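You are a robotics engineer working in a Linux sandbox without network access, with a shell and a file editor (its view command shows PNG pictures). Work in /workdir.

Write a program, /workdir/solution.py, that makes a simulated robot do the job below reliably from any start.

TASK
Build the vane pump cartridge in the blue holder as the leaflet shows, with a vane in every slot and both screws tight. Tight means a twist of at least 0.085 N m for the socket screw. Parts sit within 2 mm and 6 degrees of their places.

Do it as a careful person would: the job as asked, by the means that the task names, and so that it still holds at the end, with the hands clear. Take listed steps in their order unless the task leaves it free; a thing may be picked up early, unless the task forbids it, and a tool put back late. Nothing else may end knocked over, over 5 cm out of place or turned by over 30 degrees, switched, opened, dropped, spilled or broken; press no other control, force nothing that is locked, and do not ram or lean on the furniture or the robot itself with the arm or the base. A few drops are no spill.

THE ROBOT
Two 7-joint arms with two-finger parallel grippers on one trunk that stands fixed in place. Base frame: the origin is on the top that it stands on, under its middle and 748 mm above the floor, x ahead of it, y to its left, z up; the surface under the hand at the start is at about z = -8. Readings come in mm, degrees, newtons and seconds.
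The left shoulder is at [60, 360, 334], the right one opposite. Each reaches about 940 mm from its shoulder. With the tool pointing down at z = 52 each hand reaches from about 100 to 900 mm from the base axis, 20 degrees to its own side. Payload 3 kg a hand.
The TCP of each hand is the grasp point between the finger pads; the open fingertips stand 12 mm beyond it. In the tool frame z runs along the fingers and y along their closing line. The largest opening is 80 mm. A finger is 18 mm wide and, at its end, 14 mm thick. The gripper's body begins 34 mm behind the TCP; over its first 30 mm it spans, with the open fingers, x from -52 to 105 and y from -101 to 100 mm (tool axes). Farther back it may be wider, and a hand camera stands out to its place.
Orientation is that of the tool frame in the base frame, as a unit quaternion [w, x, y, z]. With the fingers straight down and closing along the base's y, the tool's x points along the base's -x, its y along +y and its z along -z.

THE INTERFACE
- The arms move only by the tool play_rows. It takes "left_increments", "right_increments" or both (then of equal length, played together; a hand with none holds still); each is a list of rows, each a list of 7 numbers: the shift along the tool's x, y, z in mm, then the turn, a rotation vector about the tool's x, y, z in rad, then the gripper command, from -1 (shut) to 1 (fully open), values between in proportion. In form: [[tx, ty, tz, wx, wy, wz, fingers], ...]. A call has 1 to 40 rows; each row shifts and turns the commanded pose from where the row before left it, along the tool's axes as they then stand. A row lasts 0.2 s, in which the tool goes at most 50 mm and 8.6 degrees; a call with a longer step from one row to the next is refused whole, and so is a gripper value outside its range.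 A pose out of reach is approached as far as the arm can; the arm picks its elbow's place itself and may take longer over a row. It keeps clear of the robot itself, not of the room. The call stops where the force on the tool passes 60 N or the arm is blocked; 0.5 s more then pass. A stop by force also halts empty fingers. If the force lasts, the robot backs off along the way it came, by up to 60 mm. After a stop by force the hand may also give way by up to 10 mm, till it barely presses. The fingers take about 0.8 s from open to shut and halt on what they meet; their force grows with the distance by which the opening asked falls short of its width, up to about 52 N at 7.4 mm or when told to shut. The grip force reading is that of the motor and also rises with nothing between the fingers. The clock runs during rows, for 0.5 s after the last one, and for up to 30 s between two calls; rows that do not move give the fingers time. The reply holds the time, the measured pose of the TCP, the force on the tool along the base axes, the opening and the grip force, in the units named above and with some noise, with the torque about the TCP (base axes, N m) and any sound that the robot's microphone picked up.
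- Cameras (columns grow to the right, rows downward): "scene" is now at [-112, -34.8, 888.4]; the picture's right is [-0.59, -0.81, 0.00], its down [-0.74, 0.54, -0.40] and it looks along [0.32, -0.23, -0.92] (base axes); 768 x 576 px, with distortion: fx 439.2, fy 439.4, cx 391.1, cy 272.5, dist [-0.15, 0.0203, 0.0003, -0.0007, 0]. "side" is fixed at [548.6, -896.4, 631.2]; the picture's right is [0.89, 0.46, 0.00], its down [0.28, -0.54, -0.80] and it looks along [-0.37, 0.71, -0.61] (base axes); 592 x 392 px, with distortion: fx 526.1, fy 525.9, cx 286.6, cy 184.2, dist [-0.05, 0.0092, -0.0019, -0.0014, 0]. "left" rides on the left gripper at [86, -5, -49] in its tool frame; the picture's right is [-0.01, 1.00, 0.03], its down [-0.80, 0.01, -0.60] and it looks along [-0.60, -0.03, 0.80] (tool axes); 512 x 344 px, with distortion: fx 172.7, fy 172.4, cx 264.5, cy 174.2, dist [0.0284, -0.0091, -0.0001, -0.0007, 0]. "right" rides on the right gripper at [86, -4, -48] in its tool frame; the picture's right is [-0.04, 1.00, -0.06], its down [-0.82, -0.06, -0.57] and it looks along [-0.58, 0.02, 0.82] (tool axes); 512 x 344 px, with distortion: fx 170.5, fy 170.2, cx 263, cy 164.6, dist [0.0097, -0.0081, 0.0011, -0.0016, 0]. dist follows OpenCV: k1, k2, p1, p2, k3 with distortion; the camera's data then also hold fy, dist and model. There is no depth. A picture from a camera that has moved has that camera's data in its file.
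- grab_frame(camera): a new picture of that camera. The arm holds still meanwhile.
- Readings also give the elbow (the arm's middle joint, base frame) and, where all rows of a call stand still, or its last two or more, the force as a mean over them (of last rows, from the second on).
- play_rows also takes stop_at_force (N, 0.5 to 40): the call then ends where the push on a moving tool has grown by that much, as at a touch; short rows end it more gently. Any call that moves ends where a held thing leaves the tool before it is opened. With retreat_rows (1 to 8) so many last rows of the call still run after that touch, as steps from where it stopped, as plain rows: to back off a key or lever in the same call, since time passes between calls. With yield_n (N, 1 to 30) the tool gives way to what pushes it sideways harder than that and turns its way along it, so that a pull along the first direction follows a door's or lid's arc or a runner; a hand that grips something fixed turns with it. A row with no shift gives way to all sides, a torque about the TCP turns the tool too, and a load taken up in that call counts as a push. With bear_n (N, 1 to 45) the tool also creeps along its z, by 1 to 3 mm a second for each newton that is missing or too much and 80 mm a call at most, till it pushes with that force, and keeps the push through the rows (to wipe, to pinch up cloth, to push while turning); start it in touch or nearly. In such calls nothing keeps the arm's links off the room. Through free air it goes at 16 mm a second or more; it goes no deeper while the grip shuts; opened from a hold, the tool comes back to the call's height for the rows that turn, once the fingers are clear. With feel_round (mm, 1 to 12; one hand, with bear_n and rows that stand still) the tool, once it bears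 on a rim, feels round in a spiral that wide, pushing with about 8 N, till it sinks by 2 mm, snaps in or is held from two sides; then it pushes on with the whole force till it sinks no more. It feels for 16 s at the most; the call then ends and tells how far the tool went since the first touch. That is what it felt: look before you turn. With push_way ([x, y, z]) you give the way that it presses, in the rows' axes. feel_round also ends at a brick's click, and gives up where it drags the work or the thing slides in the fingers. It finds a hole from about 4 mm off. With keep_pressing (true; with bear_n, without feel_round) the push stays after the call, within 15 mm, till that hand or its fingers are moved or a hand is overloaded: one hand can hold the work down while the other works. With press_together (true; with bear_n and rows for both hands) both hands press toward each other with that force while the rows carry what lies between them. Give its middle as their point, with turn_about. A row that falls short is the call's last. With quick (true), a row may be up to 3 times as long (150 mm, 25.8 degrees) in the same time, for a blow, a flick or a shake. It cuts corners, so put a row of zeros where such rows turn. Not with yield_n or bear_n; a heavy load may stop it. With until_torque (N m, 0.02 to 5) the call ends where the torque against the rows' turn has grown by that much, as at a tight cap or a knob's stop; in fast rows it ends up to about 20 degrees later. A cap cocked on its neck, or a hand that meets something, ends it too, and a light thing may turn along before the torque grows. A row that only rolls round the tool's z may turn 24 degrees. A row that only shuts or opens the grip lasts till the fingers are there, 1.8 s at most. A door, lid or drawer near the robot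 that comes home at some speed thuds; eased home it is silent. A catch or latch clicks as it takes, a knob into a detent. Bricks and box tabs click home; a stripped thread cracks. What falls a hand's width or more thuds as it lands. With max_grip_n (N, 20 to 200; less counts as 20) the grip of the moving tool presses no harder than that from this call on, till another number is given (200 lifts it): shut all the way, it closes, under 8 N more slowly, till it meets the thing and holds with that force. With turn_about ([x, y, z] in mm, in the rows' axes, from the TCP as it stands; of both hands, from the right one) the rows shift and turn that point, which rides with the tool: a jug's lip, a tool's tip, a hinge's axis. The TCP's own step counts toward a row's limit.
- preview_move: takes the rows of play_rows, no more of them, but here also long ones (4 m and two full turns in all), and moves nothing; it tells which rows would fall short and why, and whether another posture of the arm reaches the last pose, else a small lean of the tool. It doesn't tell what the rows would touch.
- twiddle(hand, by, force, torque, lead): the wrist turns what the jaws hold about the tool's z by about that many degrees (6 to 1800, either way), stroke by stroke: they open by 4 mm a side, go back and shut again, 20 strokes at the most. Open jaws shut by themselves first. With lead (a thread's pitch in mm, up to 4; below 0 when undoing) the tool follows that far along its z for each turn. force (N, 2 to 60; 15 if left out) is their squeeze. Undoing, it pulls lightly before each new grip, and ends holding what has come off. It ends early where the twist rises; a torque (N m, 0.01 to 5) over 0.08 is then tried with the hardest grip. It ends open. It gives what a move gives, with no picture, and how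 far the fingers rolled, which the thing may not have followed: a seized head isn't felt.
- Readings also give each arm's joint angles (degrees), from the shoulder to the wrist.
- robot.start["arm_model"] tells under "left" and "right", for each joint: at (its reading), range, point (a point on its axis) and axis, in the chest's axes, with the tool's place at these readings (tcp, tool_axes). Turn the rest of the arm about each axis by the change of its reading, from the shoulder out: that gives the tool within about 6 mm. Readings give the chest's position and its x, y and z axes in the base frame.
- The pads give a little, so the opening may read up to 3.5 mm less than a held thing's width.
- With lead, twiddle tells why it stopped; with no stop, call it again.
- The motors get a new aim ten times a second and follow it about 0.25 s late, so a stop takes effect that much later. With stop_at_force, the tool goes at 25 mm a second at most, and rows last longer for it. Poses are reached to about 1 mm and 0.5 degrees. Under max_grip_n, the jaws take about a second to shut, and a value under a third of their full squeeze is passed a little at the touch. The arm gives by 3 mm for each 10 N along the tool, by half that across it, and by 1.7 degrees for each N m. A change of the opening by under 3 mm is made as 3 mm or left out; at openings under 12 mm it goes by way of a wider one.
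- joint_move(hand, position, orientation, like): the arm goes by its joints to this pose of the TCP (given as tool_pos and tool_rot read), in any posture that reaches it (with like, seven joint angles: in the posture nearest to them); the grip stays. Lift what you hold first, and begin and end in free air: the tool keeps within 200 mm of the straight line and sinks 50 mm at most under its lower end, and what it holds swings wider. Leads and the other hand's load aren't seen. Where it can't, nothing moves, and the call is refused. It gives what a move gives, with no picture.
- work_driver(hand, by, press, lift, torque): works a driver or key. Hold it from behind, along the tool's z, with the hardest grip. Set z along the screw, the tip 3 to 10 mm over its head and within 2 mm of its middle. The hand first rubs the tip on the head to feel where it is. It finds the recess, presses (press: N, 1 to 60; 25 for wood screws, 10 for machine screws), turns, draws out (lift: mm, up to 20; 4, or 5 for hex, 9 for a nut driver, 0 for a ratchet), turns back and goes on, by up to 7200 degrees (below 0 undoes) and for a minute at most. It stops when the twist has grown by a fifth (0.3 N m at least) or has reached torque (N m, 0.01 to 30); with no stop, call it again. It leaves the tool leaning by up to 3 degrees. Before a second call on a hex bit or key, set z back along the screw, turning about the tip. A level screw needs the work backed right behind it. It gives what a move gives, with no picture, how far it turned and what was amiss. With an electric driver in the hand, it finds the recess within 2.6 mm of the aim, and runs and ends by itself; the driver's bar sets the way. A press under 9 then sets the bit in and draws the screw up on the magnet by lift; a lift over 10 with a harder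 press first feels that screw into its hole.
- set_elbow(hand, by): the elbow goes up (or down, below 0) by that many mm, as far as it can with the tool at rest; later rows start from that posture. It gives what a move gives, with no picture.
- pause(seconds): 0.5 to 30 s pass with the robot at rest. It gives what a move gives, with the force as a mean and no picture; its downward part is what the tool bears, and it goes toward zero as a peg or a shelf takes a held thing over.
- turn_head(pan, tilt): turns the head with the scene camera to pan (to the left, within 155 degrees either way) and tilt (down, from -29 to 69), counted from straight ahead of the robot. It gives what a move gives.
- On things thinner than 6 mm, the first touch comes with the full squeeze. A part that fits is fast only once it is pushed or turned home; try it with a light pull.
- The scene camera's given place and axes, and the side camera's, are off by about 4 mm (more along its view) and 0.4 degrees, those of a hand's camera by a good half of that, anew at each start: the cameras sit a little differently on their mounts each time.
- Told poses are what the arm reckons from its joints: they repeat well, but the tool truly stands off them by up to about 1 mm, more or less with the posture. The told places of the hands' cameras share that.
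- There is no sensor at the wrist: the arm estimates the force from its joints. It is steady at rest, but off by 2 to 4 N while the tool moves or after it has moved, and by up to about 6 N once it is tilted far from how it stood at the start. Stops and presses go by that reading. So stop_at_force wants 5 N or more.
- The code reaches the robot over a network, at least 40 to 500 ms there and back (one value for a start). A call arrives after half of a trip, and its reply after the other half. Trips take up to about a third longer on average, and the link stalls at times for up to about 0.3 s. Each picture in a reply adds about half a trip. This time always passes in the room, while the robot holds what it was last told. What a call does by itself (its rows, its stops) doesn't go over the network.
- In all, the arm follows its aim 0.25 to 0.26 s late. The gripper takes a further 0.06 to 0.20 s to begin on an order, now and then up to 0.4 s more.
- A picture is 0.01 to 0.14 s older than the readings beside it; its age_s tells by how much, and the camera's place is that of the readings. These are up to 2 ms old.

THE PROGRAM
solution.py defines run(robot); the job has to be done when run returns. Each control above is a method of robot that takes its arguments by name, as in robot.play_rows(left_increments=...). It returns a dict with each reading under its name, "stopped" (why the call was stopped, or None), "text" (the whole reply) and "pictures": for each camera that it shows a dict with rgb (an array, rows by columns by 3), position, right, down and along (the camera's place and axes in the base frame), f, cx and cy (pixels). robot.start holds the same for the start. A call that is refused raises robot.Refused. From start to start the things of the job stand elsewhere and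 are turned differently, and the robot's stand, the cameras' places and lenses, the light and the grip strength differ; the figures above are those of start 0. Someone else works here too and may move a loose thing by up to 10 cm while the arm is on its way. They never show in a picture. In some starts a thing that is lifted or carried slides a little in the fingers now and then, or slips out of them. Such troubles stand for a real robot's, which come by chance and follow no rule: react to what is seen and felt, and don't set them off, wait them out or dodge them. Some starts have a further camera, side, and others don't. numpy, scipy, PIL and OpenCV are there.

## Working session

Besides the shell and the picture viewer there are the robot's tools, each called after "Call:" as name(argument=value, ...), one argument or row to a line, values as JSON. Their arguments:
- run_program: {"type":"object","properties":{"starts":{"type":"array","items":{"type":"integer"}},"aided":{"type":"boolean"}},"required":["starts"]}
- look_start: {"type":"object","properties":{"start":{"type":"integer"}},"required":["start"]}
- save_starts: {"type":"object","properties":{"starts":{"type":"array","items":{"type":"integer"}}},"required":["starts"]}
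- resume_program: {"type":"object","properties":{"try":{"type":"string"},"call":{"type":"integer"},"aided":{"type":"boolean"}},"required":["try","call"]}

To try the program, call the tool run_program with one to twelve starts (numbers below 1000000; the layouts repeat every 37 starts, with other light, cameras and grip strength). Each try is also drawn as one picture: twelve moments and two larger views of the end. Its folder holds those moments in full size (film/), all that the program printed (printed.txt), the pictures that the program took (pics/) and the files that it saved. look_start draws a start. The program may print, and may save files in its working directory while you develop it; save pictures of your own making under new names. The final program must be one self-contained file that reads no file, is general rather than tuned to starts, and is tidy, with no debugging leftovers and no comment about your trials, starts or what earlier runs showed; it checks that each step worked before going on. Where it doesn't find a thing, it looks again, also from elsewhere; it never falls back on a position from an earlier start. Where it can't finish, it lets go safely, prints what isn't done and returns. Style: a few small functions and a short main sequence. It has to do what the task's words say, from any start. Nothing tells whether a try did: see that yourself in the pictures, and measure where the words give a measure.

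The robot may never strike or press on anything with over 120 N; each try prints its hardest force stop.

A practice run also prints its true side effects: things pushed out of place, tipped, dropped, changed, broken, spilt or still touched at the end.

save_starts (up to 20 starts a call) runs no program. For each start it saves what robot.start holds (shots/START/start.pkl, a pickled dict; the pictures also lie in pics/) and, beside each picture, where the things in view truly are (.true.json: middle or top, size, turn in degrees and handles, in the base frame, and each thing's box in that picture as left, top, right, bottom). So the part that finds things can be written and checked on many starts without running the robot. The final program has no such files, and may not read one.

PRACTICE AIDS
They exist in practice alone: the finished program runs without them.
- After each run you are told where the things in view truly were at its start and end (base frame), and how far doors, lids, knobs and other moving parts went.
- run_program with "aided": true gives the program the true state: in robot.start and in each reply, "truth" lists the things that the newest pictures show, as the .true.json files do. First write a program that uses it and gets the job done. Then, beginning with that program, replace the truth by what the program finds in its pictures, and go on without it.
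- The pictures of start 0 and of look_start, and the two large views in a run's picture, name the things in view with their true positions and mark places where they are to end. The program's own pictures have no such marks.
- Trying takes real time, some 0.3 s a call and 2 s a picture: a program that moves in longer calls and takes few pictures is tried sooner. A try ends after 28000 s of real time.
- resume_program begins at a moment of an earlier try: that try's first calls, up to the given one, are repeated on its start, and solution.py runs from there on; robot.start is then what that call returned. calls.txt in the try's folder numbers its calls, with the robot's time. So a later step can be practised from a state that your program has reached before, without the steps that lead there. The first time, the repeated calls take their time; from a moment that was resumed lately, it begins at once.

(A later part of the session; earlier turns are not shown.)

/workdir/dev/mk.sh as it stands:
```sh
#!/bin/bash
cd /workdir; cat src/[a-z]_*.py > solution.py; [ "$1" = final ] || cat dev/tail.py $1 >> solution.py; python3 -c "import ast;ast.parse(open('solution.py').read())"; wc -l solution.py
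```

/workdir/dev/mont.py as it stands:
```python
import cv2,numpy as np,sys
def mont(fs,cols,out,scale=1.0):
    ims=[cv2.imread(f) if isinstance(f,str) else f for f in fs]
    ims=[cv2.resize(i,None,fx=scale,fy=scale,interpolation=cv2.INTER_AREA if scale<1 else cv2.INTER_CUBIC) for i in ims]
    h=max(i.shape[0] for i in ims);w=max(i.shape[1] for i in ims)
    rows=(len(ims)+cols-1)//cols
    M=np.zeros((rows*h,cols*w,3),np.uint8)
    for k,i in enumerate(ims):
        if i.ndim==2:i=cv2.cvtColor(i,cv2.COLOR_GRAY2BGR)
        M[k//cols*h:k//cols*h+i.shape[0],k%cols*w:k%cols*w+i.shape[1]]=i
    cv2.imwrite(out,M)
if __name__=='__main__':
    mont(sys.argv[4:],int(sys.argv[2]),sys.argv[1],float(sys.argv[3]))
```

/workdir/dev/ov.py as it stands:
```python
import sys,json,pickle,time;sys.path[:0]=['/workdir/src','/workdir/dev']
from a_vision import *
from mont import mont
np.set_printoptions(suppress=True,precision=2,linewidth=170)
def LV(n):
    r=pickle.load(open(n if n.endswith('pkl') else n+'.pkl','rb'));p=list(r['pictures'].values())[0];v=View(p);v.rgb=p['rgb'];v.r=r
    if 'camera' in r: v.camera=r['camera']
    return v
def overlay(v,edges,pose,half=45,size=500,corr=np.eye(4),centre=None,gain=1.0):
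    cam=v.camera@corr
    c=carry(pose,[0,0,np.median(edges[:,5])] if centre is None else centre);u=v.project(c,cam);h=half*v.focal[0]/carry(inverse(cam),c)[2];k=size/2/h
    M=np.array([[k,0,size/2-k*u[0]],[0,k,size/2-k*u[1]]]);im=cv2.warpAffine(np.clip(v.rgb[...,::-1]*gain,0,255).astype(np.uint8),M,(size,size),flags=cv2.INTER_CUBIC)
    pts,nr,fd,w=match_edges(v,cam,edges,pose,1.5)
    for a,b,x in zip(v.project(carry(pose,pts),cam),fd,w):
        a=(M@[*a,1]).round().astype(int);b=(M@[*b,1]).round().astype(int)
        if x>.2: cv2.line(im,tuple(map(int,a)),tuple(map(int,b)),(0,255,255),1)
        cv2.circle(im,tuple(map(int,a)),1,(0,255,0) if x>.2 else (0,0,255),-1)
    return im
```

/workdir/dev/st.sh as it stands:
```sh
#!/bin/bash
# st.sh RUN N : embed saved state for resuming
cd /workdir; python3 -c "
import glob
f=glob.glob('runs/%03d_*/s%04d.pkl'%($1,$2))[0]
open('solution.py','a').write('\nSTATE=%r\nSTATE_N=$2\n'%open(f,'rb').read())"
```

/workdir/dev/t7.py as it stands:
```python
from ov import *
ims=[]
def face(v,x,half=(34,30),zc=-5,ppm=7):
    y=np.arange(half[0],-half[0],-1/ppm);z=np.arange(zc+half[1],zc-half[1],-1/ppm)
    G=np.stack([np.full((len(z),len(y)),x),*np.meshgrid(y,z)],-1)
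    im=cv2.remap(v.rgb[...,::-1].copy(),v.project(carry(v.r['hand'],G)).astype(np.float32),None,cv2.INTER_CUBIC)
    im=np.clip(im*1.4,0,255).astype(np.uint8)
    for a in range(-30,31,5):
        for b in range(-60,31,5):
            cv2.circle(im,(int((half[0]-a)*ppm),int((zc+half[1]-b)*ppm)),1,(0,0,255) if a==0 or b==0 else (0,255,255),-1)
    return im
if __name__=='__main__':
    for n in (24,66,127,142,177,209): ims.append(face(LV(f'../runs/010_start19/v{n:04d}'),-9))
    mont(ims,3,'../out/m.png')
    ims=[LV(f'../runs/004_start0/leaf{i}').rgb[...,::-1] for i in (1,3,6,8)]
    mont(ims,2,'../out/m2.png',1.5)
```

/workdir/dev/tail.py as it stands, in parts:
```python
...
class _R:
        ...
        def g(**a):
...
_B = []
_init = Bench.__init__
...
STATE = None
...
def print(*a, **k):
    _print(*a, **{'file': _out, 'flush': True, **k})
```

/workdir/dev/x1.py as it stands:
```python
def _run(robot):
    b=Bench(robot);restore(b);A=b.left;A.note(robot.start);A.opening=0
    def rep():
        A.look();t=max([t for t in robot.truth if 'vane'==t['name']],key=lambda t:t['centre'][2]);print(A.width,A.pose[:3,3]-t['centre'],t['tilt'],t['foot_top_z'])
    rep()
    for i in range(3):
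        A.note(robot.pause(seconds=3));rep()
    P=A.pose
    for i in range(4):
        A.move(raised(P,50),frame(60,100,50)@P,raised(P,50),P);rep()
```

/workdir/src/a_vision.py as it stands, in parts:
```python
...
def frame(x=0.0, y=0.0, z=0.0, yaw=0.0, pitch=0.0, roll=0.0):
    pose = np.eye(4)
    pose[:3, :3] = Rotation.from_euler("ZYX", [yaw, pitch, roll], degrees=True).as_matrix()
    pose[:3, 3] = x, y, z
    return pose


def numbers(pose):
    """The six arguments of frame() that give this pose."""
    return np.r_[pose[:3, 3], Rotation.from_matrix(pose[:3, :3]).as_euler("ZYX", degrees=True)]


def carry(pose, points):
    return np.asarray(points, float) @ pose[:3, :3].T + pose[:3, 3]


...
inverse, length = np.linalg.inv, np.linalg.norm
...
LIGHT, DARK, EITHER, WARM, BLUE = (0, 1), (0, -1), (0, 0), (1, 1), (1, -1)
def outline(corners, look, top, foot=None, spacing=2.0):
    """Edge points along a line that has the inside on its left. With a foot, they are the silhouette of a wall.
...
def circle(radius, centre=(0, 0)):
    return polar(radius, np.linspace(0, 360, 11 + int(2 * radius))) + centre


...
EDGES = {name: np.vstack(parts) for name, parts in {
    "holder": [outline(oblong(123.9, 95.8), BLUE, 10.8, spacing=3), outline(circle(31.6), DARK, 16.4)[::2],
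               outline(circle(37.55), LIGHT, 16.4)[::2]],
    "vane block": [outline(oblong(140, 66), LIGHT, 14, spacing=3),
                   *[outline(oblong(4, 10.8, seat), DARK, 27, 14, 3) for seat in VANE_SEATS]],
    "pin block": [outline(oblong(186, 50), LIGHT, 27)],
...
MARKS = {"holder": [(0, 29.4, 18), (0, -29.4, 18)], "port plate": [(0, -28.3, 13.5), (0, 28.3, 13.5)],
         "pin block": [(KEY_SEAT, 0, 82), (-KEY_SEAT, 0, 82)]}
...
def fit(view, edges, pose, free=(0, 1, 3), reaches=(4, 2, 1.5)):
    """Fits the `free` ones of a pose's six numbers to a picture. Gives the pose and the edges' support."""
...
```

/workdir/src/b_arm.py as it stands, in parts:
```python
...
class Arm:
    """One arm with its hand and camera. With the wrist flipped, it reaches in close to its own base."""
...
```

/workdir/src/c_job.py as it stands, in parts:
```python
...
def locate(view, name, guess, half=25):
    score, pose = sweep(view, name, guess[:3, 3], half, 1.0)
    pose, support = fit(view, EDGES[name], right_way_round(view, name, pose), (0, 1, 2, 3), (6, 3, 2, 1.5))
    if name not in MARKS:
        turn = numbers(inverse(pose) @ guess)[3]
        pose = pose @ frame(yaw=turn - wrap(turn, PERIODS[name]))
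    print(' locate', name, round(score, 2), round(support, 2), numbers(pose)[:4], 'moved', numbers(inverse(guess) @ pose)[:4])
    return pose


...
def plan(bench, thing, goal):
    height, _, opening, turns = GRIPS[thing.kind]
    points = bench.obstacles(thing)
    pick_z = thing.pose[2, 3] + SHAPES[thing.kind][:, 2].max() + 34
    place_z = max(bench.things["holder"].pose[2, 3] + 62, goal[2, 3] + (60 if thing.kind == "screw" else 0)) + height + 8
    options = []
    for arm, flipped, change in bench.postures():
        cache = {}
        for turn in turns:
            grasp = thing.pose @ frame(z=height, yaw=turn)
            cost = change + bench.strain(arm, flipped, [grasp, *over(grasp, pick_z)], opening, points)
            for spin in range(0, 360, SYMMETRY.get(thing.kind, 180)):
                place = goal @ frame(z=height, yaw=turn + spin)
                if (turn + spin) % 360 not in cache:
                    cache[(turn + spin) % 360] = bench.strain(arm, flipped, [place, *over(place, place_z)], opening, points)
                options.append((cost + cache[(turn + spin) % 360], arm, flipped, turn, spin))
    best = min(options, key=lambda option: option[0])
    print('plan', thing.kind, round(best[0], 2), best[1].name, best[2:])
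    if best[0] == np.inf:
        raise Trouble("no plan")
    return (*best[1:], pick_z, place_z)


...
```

```bash
cd /workdir && cat runs/013*/out.txt; cd dev; cat > fc.py <<'E'
from t7 import *
import glob
d=glob.glob(f'/workdir/runs/{int(sys.argv[1]):03d}_*')[0]
fs=[f'{d}/v{int(n):04d}' for n in sys.argv[2:]] or sorted(glob.glob(d+'/v*.pkl'))[:8]
mont([face(LV(f),0,(22,30),-12,7) for f in fs],4,'../out/m.png')
E
python3 fc.py 13
```

```text
Traceback (most recent call last):
  File "solution.py", line 717, in run
    _run(r)
    ~~~~^^^
  File "solution.py", line 747, in _run
    b=Bench(robot);restore(b);A=b.left;A.note(robot.start);A.opening=0
  File "solution.py", line 711, in _init2
    _init(self, robot); _B.append(self)
    ~~~~~^^^^^^^^^^^^^
  File "solution.py", line 463, in __init__
    self.left, self.right = Arm(robot, "left"), Arm(robot, "right")
                            ~~~^^^^^^^^^^^^^^^
  File "solution.py", line 297, in __init__
    self.mount = inverse(self.pose) @ View(robot.start["pictures"][name]).camera
                                           ~~~~~~~~~~~~~~~~~~~~~~~^^^^^^
KeyError: 'left'

calls 0 cpu 0Traceback (most recent call last):
  File "/workdir/dev/fc.py", line 5, in <module>
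    mont([face(LV(f),0,(22,30),-12,7) for f in fs],4,'../out/m.png')
    ~~~~^^^^^^^^^^^^^^^^^^^^^^^^^^^^^^^^^^^^^^^^^^^^^^^^^^^^^^^^^^^^
  File "/workdir/dev/mont.py", line 5, in mont
    h=max(i.shape[0] for i in ims);w=max(i.shape[1] for i in ims)
ValueError: max() iterable argument is empty
```

View /workdir/out/m.png

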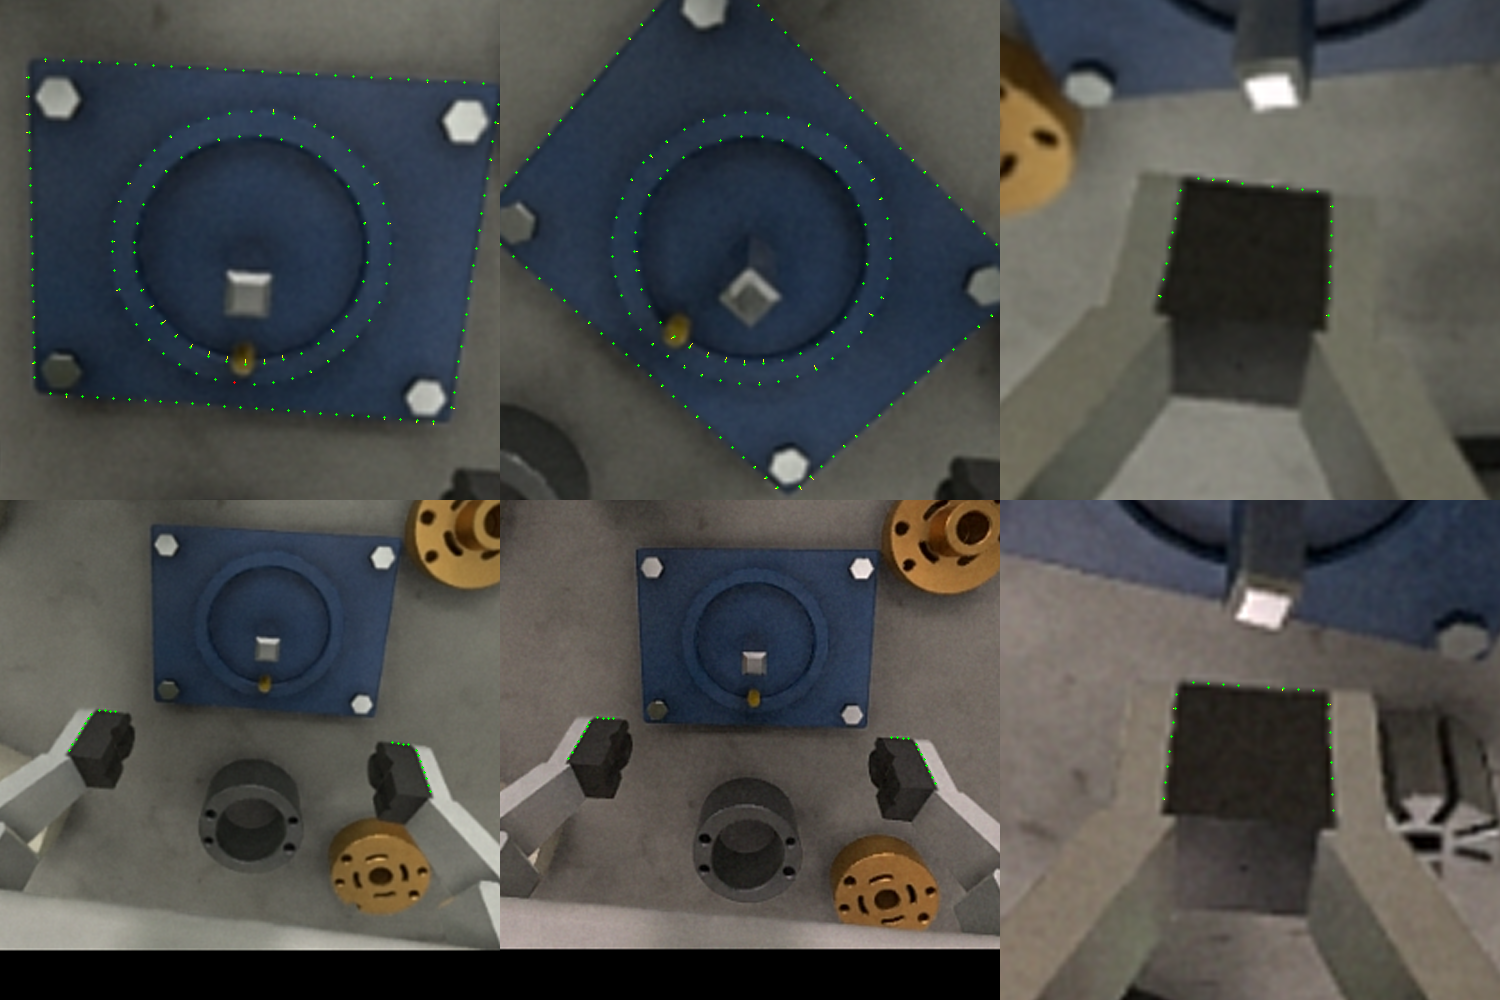

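```bash
cd /workdir && python3 - <<'E'
s=open('dev/tail.py').read()
s=s.replace("    _init(self, robot); _B.append(self)","""    if STATE:
        self.robot = robot
        for n in ('left', 'right'):
            a = Arm.__new__(Arm); a.robot = robot; setattr(self, n, a)
    else:
        _init(self, robot)
    _B.append(self)""")
open('dev/tail.py','w').write(s)
E
dev/mk.sh dev/x1.py; dev/st.sh 12 125
```

```text
761 solution.py
```

Call:
resume_program(
  try="012_start19",
  call=137,
  aided=true,
)

```text
start 19: the program ran to its end; ended at 217 s after 0 calls; force stops 0; side effects: vp vane7 is still touched; picture: runs/014_start19/film.png
truly, at the start (base frame, mm): notched port plate middle [453.0, 110.0, -1.0], turned -114.0 degrees; slotted rotor middle [211.0, -45.0, 3.0], turned -156.0 degrees; cam ring middle [421.0, 27.0, 4.0], turned -109.0 degrees; hubbed pressure plate middle [245.0, 118.0, 5.0], turned -92.0 degrees; vane middle [216.0, -122.0, 8.0], turned 160.0 degrees; vane middle [204.0, -156.0, 8.0], turned 160.0 degrees; vane middle [191.0, -190.0, 8.0], turned 160.0 degrees; vane middle [179.0, -224.0, 8.0], turned 160.0 degrees; vane middle [250.0, -135.0, 8.0], turned 160.0 degrees; vane middle [238.0, -168.0, 8.0], turned 160.0 degrees; vane middle [225.0, -202.0, 8.0], turned 160.0 degrees; vane middle [213.0, -236.0, 8.0], turned -17.0 degrees; dowel pin middle [437.0, -113.0, 20.0], turned 45.0 degrees; dowel pin middle [426.0, -145.0, 20.0], turned 121.0 degrees; socket screw middle [414.0, -177.0, 22.0], turned 96.0 degrees; socket screw middle [403.0, -209.0, 22.0], turned -90.0 degrees
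truly, at the end (base frame, mm): notched port plate middle [304.0, 25.0, 11.0], turned -88.0 degrees; slotted rotor middle [304.0, 24.0, 29.0], turned -88.0 degrees; cam ring middle [305.0, 25.0, 30.0], turned -88.0 degrees; hubbed pressure plate middle [245.0, 118.0, 5.0], turned -92.0 degrees; vane middle [216.0, -122.0, 8.0], turned 160.0 degrees; vane middle [204.0, -156.0, 8.0], turned 160.0 degrees; vane middle [192.0, -189.0, 8.0], turned 160.0 degrees; vane middle [179.0, -223.0, 8.0], turned 160.0 degrees; vane middle [250.0, -134.0, 8.0], turned 160.0 degrees; vane middle [238.0, -168.0, 8.0], turned 160.0 degrees; vane middle [225.0, -202.0, 8.0], turned 160.0 degrees; vane middle [212.0, -236.0, 44.0], turned -20.0 degrees; dowel pin middle [432.0, -128.0, 20.0], turned 43.0 degrees; dowel pin middle [419.0, -160.0, 20.0], turned 119.0 degrees; socket screw middle [407.0, -192.0, 22.0], turned 94.0 degrees; socket screw middle [395.0, -223.0, 22.0], turned -92.0 degrees
```

```bash
cd /workdir && cat runs/014*/out.txt; cd dev; python3 fc.py 14
```

```text
Traceback (most recent call last):
  File "solution.py", line 723, in run
    _run(r)
    ~~~~^^^
  File "solution.py", line 753, in _run
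    b=Bench(robot);restore(b);A=b.left;A.note(robot.start);A.opening=0
                   ~~~~~~~^^^
  File "solution.py", line 743, in restore
    for a in (b.left, b.right): vars(a).update(d['arms'][a.name])
                                                         ^^^^^^
AttributeError: 'Arm' object has no attribute 'name'

calls 0 cpu 0Traceback (most recent call last):
  File "/workdir/dev/fc.py", line 5, in <module>
    mont([face(LV(f),0,(22,30),-12,7) for f in fs],4,'../out/m.png')
    ~~~~^^^^^^^^^^^^^^^^^^^^^^^^^^^^^^^^^^^^^^^^^^^^^^^^^^^^^^^^^^^^
  File "/workdir/dev/mont.py", line 5, in mont
    h=max(i.shape[0] for i in ims);w=max(i.shape[1] for i in ims)
ValueError: max() iterable argument is empty
```

```bash
cd /workdir && sed -i 's/a = Arm.__new__(Arm); a.robot = robot;/a = Arm.__new__(Arm); a.robot = robot; a.name = n;/' dev/tail.py; dev/mk.sh dev/x1.py; dev/st.sh 12 125
```

```text
761 solution.py
```

Call:
resume_program(
  try="012_start19",
  call=137,
  aided=true,
)

```text
start 19: the program ran to its end; ended at 242 s after 15 calls; force stops 0; side effects: vp vane7 is still touched; picture: runs/015_start19/film.png
truly, at the start (base frame, mm): notched port plate middle [453.0, 110.0, -1.0], turned -114.0 degrees; slotted rotor middle [211.0, -45.0, 3.0], turned -156.0 degrees; cam ring middle [421.0, 27.0, 4.0], turned -109.0 degrees; hubbed pressure plate middle [245.0, 118.0, 5.0], turned -92.0 degrees; vane middle [216.0, -122.0, 8.0], turned 160.0 degrees; vane middle [204.0, -156.0, 8.0], turned 160.0 degrees; vane middle [191.0, -190.0, 8.0], turned 160.0 degrees; vane middle [179.0, -224.0, 8.0], turned 160.0 degrees; vane middle [250.0, -135.0, 8.0], turned 160.0 degrees; vane middle [238.0, -168.0, 8.0], turned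 160.0 degrees; vane middle [225.0, -202.0, 8.0], turned 160.0 degrees; vane middle [213.0, -236.0, 8.0], turned -17.0 degrees; dowel pin middle [437.0, -113.0, 20.0], turned 45.0 degrees; dowel pin middle [426.0, -145.0, 20.0], turned 121.0 degrees; socket screw middle [414.0, -177.0, 22.0], turned 96.0 degrees; socket screw middle [403.0, -209.0, 22.0], turned -90.0 degrees
truly, at the end (base frame, mm): notched port plate middle [304.0, 25.0, 11.0], turned -88.0 degrees; slotted rotor middle [304.0, 24.0, 29.0], turned -88.0 degrees; cam ring middle [305.0, 25.0, 30.0], turned -88.0 degrees; hubbed pressure plate middle [245.0, 118.0, 5.0], turned -92.0 degrees; vane middle [216.0, -122.0, 8.0], turned 160.0 degrees; vane middle [204.0, -156.0, 8.0], turned 160.0 degrees; vane middle [192.0, -189.0, 8.0], turned 160.0 degrees; vane middle [179.0, -223.0, 8.0], turned 160.0 degrees; vane middle [250.0, -134.0, 8.0], turned 160.0 degrees; vane middle [238.0, -168.0, 8.0], turned 160.0 degrees; vane middle [225.0, -202.0, 8.0], turned 160.0 degrees; vane middle [212.0, -235.0, 43.0], turned -20.0 degrees; dowel pin middle [432.0, -128.0, 20.0], turned 43.0 degrees; dowel pin middle [419.0, -160.0, 20.0], turned 119.0 degrees; socket screw middle [407.0, -192.0, 22.0], turned 94.0 degrees; socket screw middle [395.0, -223.0, 22.0], turned -92.0 degrees
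```

```bash
cd /workdir && cat runs/015*/out.txt; grep -o "'stopped.*" runs/015*/log.txt | cut -c1-150; cd dev; python3 fc.py 15
```

```text
#1262.1 [ 1.  -0.9 17.2] 0 [32.0, 55.0]
#1282.1 [ 1.  -0.8 17. ] 0 [32.0, 55.0]
#1302.1 [ 1.  -0.8 17. ] 0 [32.0, 55.0]
#1322.1 [ 1.  -0.8 17. ] 0 [32.0, 55.0]
#1342.1 [ 1.3 -0.5 16.8] 0 [31.0, 55.0]
#1362.1 [ 0.4 -1.1 16.1] 0 [32.0, 55.0]
#1382.1 [ 1.3 -1.2 17.2] 0 [31.0, 55.0]
#1402.1 [ 0.9 -1.1 17.1] 0 [31.0, 55.0]
calls 140 cpu 0
```

```bash
cd /workdir
python3 - <<'E'
s=open('src/c_job.py').read()
s=s.replace('''    if name not in MARKS:
        turn''','''    if name not in ("holder", "port plate"):
        turn''')
s=s.replace("+ 62, goal","+ 60, goal")
open('src/c_job.py','w').write(s)
E
dev/mk.sh
```

```text
751 solution.py
```

Call:
run_program(
  starts=[13,6,9],
  aided=true,
)

```text
start 13: the program ran to its end; ended at 197 s after 94 calls; force stops 0; side effects: none; picture: runs/016_start13/film.png
truly, at the start (base frame, mm): notched port plate middle [314.0, 120.0, 1.0], turned -65.0 degrees; slotted rotor middle [53.0, 100.0, 6.0], turned 20.0 degrees; cam ring middle [185.0, 1.0, 6.0], turned -50.0 degrees; hubbed pressure plate middle [452.0, 75.0, 7.0], turned -128.0 degrees; vane middle [149.0, -148.0, 11.0], turned -147.0 degrees; vane middle [169.0, -178.0, 11.0], turned -147.0 degrees; vane middle [188.0, -208.0, 11.0], turned -147.0 degrees; vane middle [208.0, -238.0, 11.0], turned -147.0 degrees; vane middle [179.0, -128.0, 11.0], turned -147.0 degrees; vane middle [199.0, -158.0, 11.0], turned -147.0 degrees; vane middle [218.0, -188.0, 11.0], turned -147.0 degrees; vane middle [238.0, -219.0, 11.0], turned -147.0 degrees; dowel pin middle [432.0, -150.0, 22.0], turned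 -24.0 degrees; dowel pin middle [424.0, -183.0, 22.0], turned -21.0 degrees; socket screw middle [416.0, -217.0, 24.0], turned 111.0 degrees; socket screw middle [408.0, -250.0, 24.0], turned 135.0 degrees
truly, at the end (base frame, mm): notched port plate middle [303.0, -16.0, 13.0], turned -88.0 degrees; slotted rotor middle [53.0, 100.0, 6.0], turned 20.0 degrees; cam ring middle [185.0, 1.0, 6.0], turned -50.0 degrees; hubbed pressure plate middle [452.0, 75.0, 7.0], turned -128.0 degrees; vane middle [149.0, -148.0, 11.0], turned -147.0 degrees; vane middle [169.0, -178.0, 11.0], turned -147.0 degrees; vane middle [188.0, -208.0, 11.0], turned -147.0 degrees; vane middle [208.0, -238.0, 11.0], turned -147.0 degrees; vane middle [179.0, -128.0, 11.0], turned -147.0 degrees; vane middle [199.0, -158.0, 11.0], turned -147.0 degrees; vane middle [218.0, -188.0, 11.0], turned -147.0 degrees; vane middle [238.0, -219.0, 11.0], turned -147.0 degrees; dowel pin middle [321.0, -33.0, 33.0], turned 48.0 degrees; dowel pin middle [285.0, 2.0, 29.0], turned -11.0 degrees; socket screw middle [414.0, -217.0, 24.0], turned 112.0 degrees; socket screw middle [406.0, -250.0, 24.0], turned 136.0 degrees

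start 6: the program ran to its end; ended at 113 s after 67 calls; force stops 0; side effects: none; picture: runs/016_start6/film.png
truly, at the start (base frame, mm): notched port plate middle [282.0, 209.0, -1.0], turned -136.0 degrees; slotted rotor middle [147.0, -47.0, 4.0], turned 48.0 degrees; cam ring middle [387.0, 164.0, 4.0], turned 24.0 degrees; hubbed pressure plate middle [154.0, 214.0, 5.0], turned -83.0 degrees; vane middle [211.0, -86.0, 9.0], turned -175.0 degrees; vane middle [214.0, -122.0, 9.0], turned -175.0 degrees; vane middle [217.0, -157.0, 9.0], turned -175.0 degrees; vane middle [220.0, -193.0, 9.0], turned 4.0 degrees; vane middle [246.0, -82.0, 9.0], turned -175.0 degrees; vane middle [250.0, -118.0, 9.0], turned 5.0 degrees; vane middle [253.0, -154.0, 9.0], turned -175.0 degrees; vane middle [256.0, -190.0, 9.0], turned -175.0 degrees; dowel pin middle [355.0, -73.0, 20.0], turned -54.0 degrees; dowel pin middle [375.0, -100.0, 20.0], turned -76.0 degrees; socket screw middle [395.0, -128.0, 23.0], turned 144.0 degrees; socket screw middle [415.0, -155.0, 23.0], turned -5.0 degrees
truly, at the end (base frame, mm): notched port plate middle [300.0, 19.0, 11.0], turned -85.0 degrees; slotted rotor middle [147.0, -47.0, 4.0], turned 48.0 degrees; cam ring middle [387.0, 164.0, 4.0], turned 24.0 degrees; hubbed pressure plate middle [154.0, 214.0, 5.0], turned -83.0 degrees; vane middle [211.0, -86.0, 9.0], turned -175.0 degrees; vane middle [214.0, -122.0, 9.0], turned -175.0 degrees; vane middle [217.0, -157.0, 9.0], turned -175.0 degrees; vane middle [220.0, -193.0, 9.0], turned 4.0 degrees; vane middle [246.0, -82.0, 9.0], turned -175.0 degrees; vane middle [250.0, -118.0, 9.0], turned 5.0 degrees; vane middle [253.0, -154.0, 9.0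], turned -175.0 degrees; vane middle [256.0, -190.0, 9.0], turned -175.0 degrees; dowel pin middle [306.0, 36.0, 21.0], turned 19.0 degrees; dowel pin middle [375.0, -100.0, 20.0], turned -77.0 degrees; socket screw middle [395.0, -128.0, 23.0], turned 144.0 degrees; socket screw middle [415.0, -155.0, 23.0], turned -5.0 degrees

start 9: the program ran to its end; ended at 104 s after 63 calls; force stops 0; side effects: vp lower is still touched; picture: runs/016_start9/film.png
truly, at the start (base frame, mm): notched port plate middle [352.0, -104.0, 3.0], turned 140.0 degrees; slotted rotor middle [113.0, -20.0, 8.0], turned -129.0 degrees; cam ring middle [206.0, -161.0, 8.0], turned -74.0 degrees; hubbed pressure plate middle [287.0, -40.0, 9.0], turned 68.0 degrees; vane middle [382.0, -334.0, 13.0], turned -94.0 degrees; vane middle [454.0, -339.0, 13.0], turned -94.0 degrees; vane middle [490.0, -342.0, 13.0], turned -94.0 degrees; vane middle [385.0, -298.0, 13.0], turned -94.0 degrees; vane middle [421.0, -301.0, 13.0], turned -94.0 degrees; vane middle [492.0, -306.0, 13.0], turned -94.0 degrees; dowel pin middle [421.0, -142.0, 24.0], turned -30.0 degrees; dowel pin middle [449.0, -161.0, 24.0], turned 44.0 degrees; socket screw middle [477.0, -180.0, 26.0], turned -117.0 degrees; socket screw middle [505.0, -199.0, 26.0], turned -179.0 degrees; leaflet middle [535.0, 62.0, 131.0], turned -26.0 degrees; t-handle hex key middle [543.0, -225.0, 43.0], turned 56.0 degrees
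truly, at the end (base frame, mm): notched port plate middle [368.0, -112.0, 3.0], turned 135.0 degrees; slotted rotor middle [113.0, -20.0, 8.0], turned -129.0 degrees; cam ring middle [206.0, -161.0, 8.0], turned -74.0 degrees; hubbed pressure plate middle [287.0, -40.0, 9.0], turned 68.0 degrees; vane middle [382.0, -334.0, 13.0], turned -94.0 degrees; vane middle [454.0, -339.0, 13.0], turned -94.0 degrees; vane middle [490.0, -342.0, 13.0], turned -94.0 degrees; vane middle [385.0, -298.0, 13.0], turned -94.0 degrees; vane middle [421.0, -301.0, 13.0], turned -94.0 degrees; vane middle [492.0, -306.0, 13.0], turned -94.0 degrees; socket screw middle [477.0, -180.0, 26.0], turned -117.0 degrees; socket screw middle [505.0, -199.0, 26.0], turned -179.0 degrees; pin block middle [480.0, -182.0, 9.0], turned -34.0 degrees; vane block middle [437.0, -320.0, 3.0], turned -4.0 degrees; t-handle hex key middle [543.0, -225.0, 43.0], turned 56.0 degrees; leaflet middle [535.0, 62.0, 131.0], turned -26.0 degrees
```

```bash
cd /workdir; for d in runs/01[678]*; do echo $d; grep -E "plan|TRUE|felt|Trouble|Error|calib" $d/out.txt | sed 's/  */ /g' | cut -c1-100 | tr '\n' '|' | sed 's/|plan/\n/g'; echo; grep -o "'stopped': [^;]*" $d/log.txt | grep -v "the force on" | cut -c1-120; done
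```

```text
runs/016_start13
calib left [303.31 -16.15 -6.91 -89.92 0. 0. ] [ 1.8 0.84 -3.77 -0.04 0.05 -0.4 ] 0.725755623400038|calib right [302.39 -15.79 -6.76 -90.03 0. 0. ] [-1.28 -0.4 -1.7 0.2 0. -0.14] 0.6919441221399005
 port plate 3.37 right (False, 180, 0)| felt [-0.18 0.59 3.4 -1.19 0.23 -0.89] [0.2 0.1 6.1]|#55 TRUE [ 0.71 -0.18] 0.8 0
 dowel 1.36 right (False, 165, 45)| felt [ 1.32 -3.16 1. -0.21 -0.82 2.47] [ 0.8 -0.2 -0.7]|#76 TRUE [1.94 3.24] 3.8 4
 dowel 1.56 right (False, 225, 345)| felt [-0.77 2.04 -1.7 0.23 0.29 -2.28] [ 1.8 -0.2 -2.6]|#94 TRUE [-0.25 -0.03] 0.8 3
 rotor inf left (False, 0, 0)| arm, flipped, turn, spin, pick_z, place_z = plan(bench, thing, raised(parent.pose @ seat, end))| File "solution.py", line 610, in plan| raise Trouble("no plan")|<run_path>.Trouble: no plan|
'stopped': 'stopped in row 3 (right hand): it sank and bears again, or is held from two sides
'stopped': 'stopped in row 3 (right hand): it sank and bears again, or is held from two sides
runs/016_start6
calib left [299.45 18.4 -7.83 -84.15 0. 0. ] [ 0.68 0.14 -1.19 -0.01 0.53 0. ] 0.6738389311894413|calib right [298.88 19.77 -7.35 -83.9 0. 0. ] [-2.14 -0.32 -2.44 0.17 0.21 0.27] 0.6529991289473608
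 port plate 3.41 right (False, 240, 0)| felt [-0.3 -0.09 0. -0.21 0.2 -0.16] [-4.6 3.8 7.1]|#58 TRUE [ 0.93 -0.88] -0.7 0
 dowel 1.37 right (False, 135, 75)| raise Trouble(f"the {arm.name} hand cannot get to {goal[:3, 3].round()}")|<run_path>.Trouble: the right hand cannot get to [291. 40. 104.]|
'stopped': 'stopped in row 8 (right hand): the held thing left the tool
runs/016_start9
calib left [ 316.25 -194.5 -4.37 -38.77 0. 0. ] [ 1.76 -0.84 2.21 0.02 0.13 0.18] 0.6541612537237553|calib right [ 316.95 -194.07 -5.77 -38.72 0. 0. ] [-0.49 1.51 -2.27 -0.1 0.06 0.02] 0.68051642512690
 port plate 4.96 left (False, 240, 0)| raise Trouble(f"the {arm.name} hand cannot get to {goal[:3, 3].round()}")|<run_path>.Trouble: the left hand cannot get to [ 274. -211. 82.]|
'stopped': 'stopped in row 21 (left hand): the arm was blocked
'stopped': 'stopped in row 1 (left hand): the arm was blocked (forearm on something outside)
'stopped': 'stopped in row 1 (left hand): the arm was blocked (forearm on something outside)
'stopped': 'stopped in row 1 (left hand): the arm was blocked
'stopped': 'stopped in row 1 (left hand): the arm was blocked
'stopped': 'stopped in row 1 (left hand): the arm was blocked (forearm on something outside)
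'stopped': 'stopped in row 1 (left hand): the arm was blocked (forearm on something outside)
'stopped': 'stopped in row 1 (left hand): the arm was blocked
'stopped': 'stopped in row 1 (left hand): the arm was blocked (forearm on something outside)
```

```bash
cd /workdir && grep -n "blocked" runs/016_start9/log.txt | head -1 | cut -c1-250; sed -n '36,42p' runs/016_start9/log.txt | cut -c1-170; tail -n 4 runs/016_start6/log.txt | cut -c1-200; sed -n '68,75p' runs/016_start13/log.txt | cut -c1-330; cd dev; python3 - <<'E'
from ov import *
import glob
f=sorted(glob.glob('../runs/016_start9/film/*'));g=sorted(glob.glob('../runs/016_start6/film/*'))
mont([f[1],f[8],'../shots/9/pics/000_side.png',g[-1]],2,'../out/m.png')
E
```

```text
44:44 80.0 play_rows {'left_increments': 24} [337.8, -108.1, 41.3] [1.0, -0.8, 0.1] 75.9 [-7.6, 67.5, 67.8, 120.0, -79.7, 61.3, -209.3] {'stopped': 'stopped in row 21 (left hand): the arm was blocked; the commanded pose is now the measured one', 'lef
36 None grab_frame {'camera': 'right'}     {'taken': ''} 
37 None preview_move {'right_increments': 7}     {'every row is in reach': ''} every row is in reach
38 61.3 play_rows {'right_increments': 13} [378.6, -300.3, 399.1] [1.3, -0.5, -1.0] 79.9 [-24.0, -49.4, 26.6, 146.8, 20.1, 79.7, -9.8] {} 
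39 63.5 play_rows {'right_increments': 7} [330.8, -330.1, 620.1] [1.3, -2.7, 0.9] 79.9 [-26.0, -45.0, 15.1, 112.5, 11.7, 111.4, -10.8] {} 
40 66.8 play_rows {'left_increments': 11} [250.5, 90.2, 399.7] [0.6, 0.1, 1.4] 79.9 [5.9, -54.5, 36.2, 144.8, 28.7, 84.3, 25.9] {} 
41 None preview_move {'left_increments': 16}     {'every row is in reach': ''} every row is in reach
42 74.5 play_rows {'left_increments': 31} [307.8, -115.8, 41.1] [1.7, 0.1, 2.5] 75.9 [37.4, 31.7, 22.3, 127.3, -27.1, 25.6, -79.1] {} 
64 108.3 play_rows {'right_increments': 3} [354.6, -75.4, 40.3] [1.0, -0.7, 1.8] 3.9 [13.1, 20.0, 23.3, 150.5, -36.3, 13.3, -10.7] {} 
65 109.8 play_rows {'right_increments': 4} [354.4, -75.1, 83.7] [1.6, -0.7, 2.2] 3.9 [3.5, 11.6, 36.2, 153.1, -21.4, 19.2, -22.0] {} 
66 None preview_move {'right_increments': 6}     {'every row is in reach': ''} every row is in reach
67 112.6 play_rows {'right_increments': 11} [291.8, 37.9, 164.1] [0.9, -2.0, 0.5] 0.0 [6.6, 3.0, 52.7, 145.2, -4.4, 32.6, -62.3] {'stopped': 'stopped in row 8 (right hand): the held thing left the too
68 132.7 play_rows {'right_increments': 1} [318.7, -35.6, 63.8] [0.2, 0.2, 1.8] 3.8 [22.4, 15.0, 24.2, 151.7, -23.0, 15.8, -51.7] {} 
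69 133.9 play_rows {'right_increments': 1} [318.8, -35.5, 63.8] [0.2, 0.2, 1.7] 3.8 [22.4, 15.0, 24.2, 151.7, -22.9, 15.8, -51.7] {} 
70 135.0 play_rows {'right_increments': 1} [320.0, -35.4, 64.0] [0.7, -1.3, 1.4] 3.8 [22.3, 15.1, 24.2, 151.5, -23.0, 15.9, -51.8] {} 
71 136.2 play_rows {'right_increments': 1} [318.8, -35.7, 63.7] [1.3, -0.5, 2.6] 3.8 [22.5, 15.0, 24.2, 151.7, -23.0, 15.8, -51.7] {} 
72 137.9 play_rows {'right_increments': 6, 'stop_at_force': 8} [319.3, -35.5, 59.9] [-1.7, -1.0, 1.7] 3.8 [23.0, 15.8, 23.3, 151.4, -24.0, 15.4, -51.0] {'stopped': "stopped in row 4 (right hand): the force on the tool changed by as much as was asked; the commanded pose now lies on the row's line, as far along as the tool got", '
73 152.4 play_rows {'right_increments': 3, 'bear_n': 45, 'feel_round': 3} [321.3, -32.8, 49.0] [0.8, -0.2, -0.7] 4.5 [21.0, 18.9, 24.9, 149.3, -22.6, 16.9, -52.9] {'stopped': 'stopped in row 3 (right hand): it sank and bears again, or is held from two sides; the commanded pose is now the measured one', 'the right tool went since
74 154.1 play_rows {'right_increments': 3} [321.5, -32.7, 48.9] [1.2, -0.4, 1.4] 13.3 [21.1, 18.9, 24.8, 149.3, -22.7, 16.8, -52.8] {} 
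75 156.2 play_rows {'right_increments': 6} [296.6, 4.2, 104.1] [0.3, -1.5, 0.5] 13.3 [20.0, 9.9, 34.5, 149.5, -14.5, 23.2, -52.2] {} 
```

View /workdir/out/m.png

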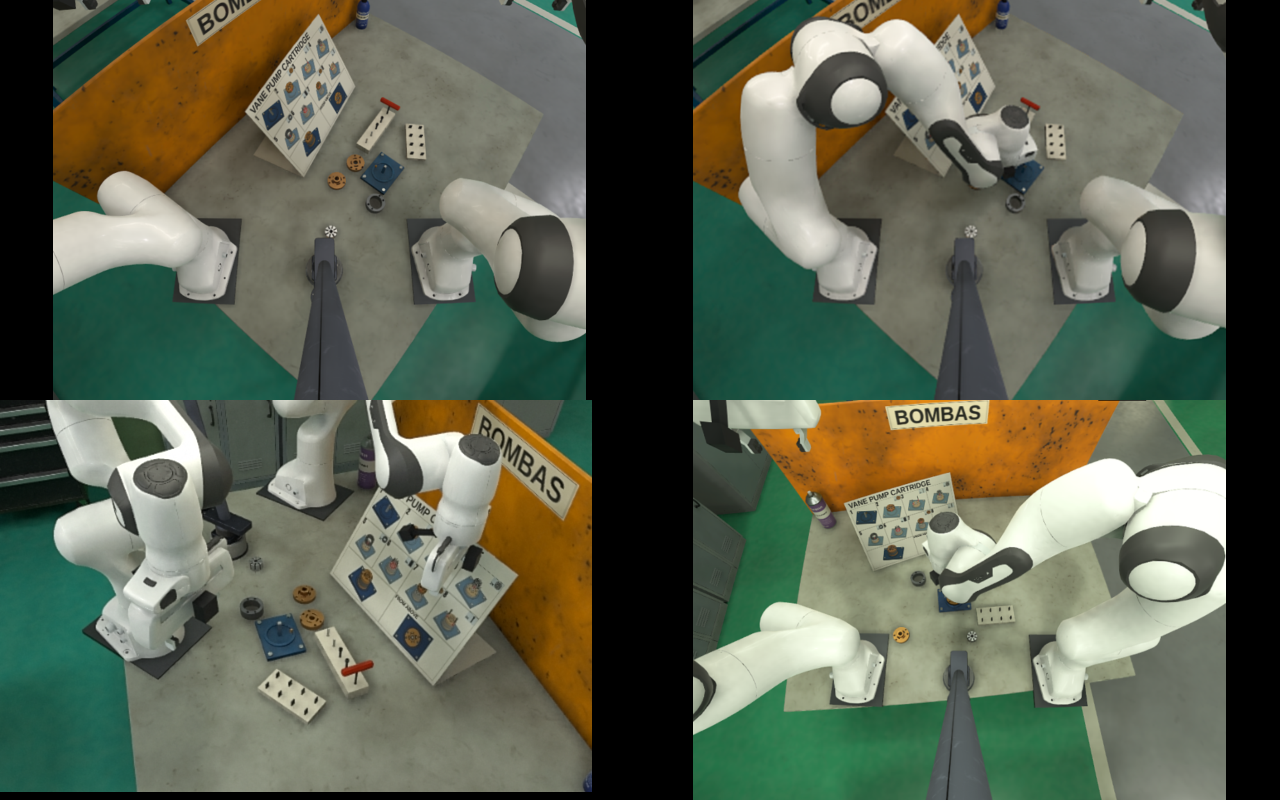

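```bash
cd /workdir/dev && python3 - <<'E'
from ov import *
import glob
for s in range(37):
    T=json.load(open(f'../shots/{s}/all.json'))
    for b in T:
        if b['name'] in('pin block','vane block'):
            F=inverse(frame(*b['centre'],b['yaw']))
            print(s,[tuple(carry(F,a['centre'])[:2].round(1).tolist()) for a in T if a['name'][:4] in (('dowe','sock','t-ha') if b['name'][0]=='p' else ('vane',))])
ims=[]
for f in sorted(glob.glob('../runs/016_start13/v*.pkl')+glob.glob('../runs/016_start6/v*.pkl')+glob.glob('../runs/012_start19/v*.pkl')):
    v=LV(f);P=v.r['things']['pin block']
    if length((v.camera-P)[:2,3])<130:
        Q,su=fit(v,EDGES['pin block'],P,(0,1,2,3),(12,8,5,3,2));Q2,su=fit(v,EDGES['pin block'],P,(0,1,3),(12,8,5,3,2));print(f,numbers(Q)[:4],numbers(Q2)[:4])
        E=np.vstack([EDGES['pin block']]+[outline(circle(3,(x,0)),DARK,27) for x in (-71,-37,-3,31,76)]+[outline(circle(2.5,(x,0)),DARK,51) for x in (-71,-37)]+[outline(circle(5,(x,0)),DARK,56) for x in (-3,31)])
        ims.append(overlay(v,E,Q,70,centre=[-45,0,27]))
mont(ims[:6],3,'../out/m.png')
E
```

```text
7 [(-70.9, -0.6), (-37.7, -0.1), (-3.2, -0.2), (30.5, -0.6), (76.7, -0.3)]
21 [(-72.1, 0.2), (-38.1, 1.0), (-4.0, 0.8), (30.0, 0.6), (76.1, -0.0)]
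21 [(0.0, -0.0)]
25 [(-71.9, 0.1), (-3.6, -0.1), (30.0, -1.1), (76.3, -0.5)]
28 [(-73.2, -0.2), (-38.6, 0.5), (-4.5, 0.4), (29.7, 0.3), (75.5, 0.0)]
28 [(53.4, 17.8), (0.0, 0.0)]
33 [(-71.7, 1.1), (-37.6, 0.4), (-3.6, -0.3), (29.8, -0.3), (76.7, -1.0)]
../runs/012_start19/v0054.pkl [ 412.27 -180.48   -8.01 -110.12] [ 412.38 -180.36   -8.53 -110.12]
../runs/012_start19/v0073.pkl [ 412.43 -177.08  -18.43   68.69] [ 412.79 -176.92   -8.53   68.21]
../runs/016_start13/v0058.pkl [ 413.75 -219.84   -8.   -103.8 ] [ 413.49 -220.09   -6.76 -103.79]
../runs/016_start13/v0079.pkl [ 413.1  -221.52   -5.11 -103.78] [ 412.85 -220.66   -6.76 -103.85]
../runs/016_start6/v0061.pkl [ 396.25 -132.57   -3.46  -53.63] [ 396.78 -131.43   -7.35  -53.47]
```

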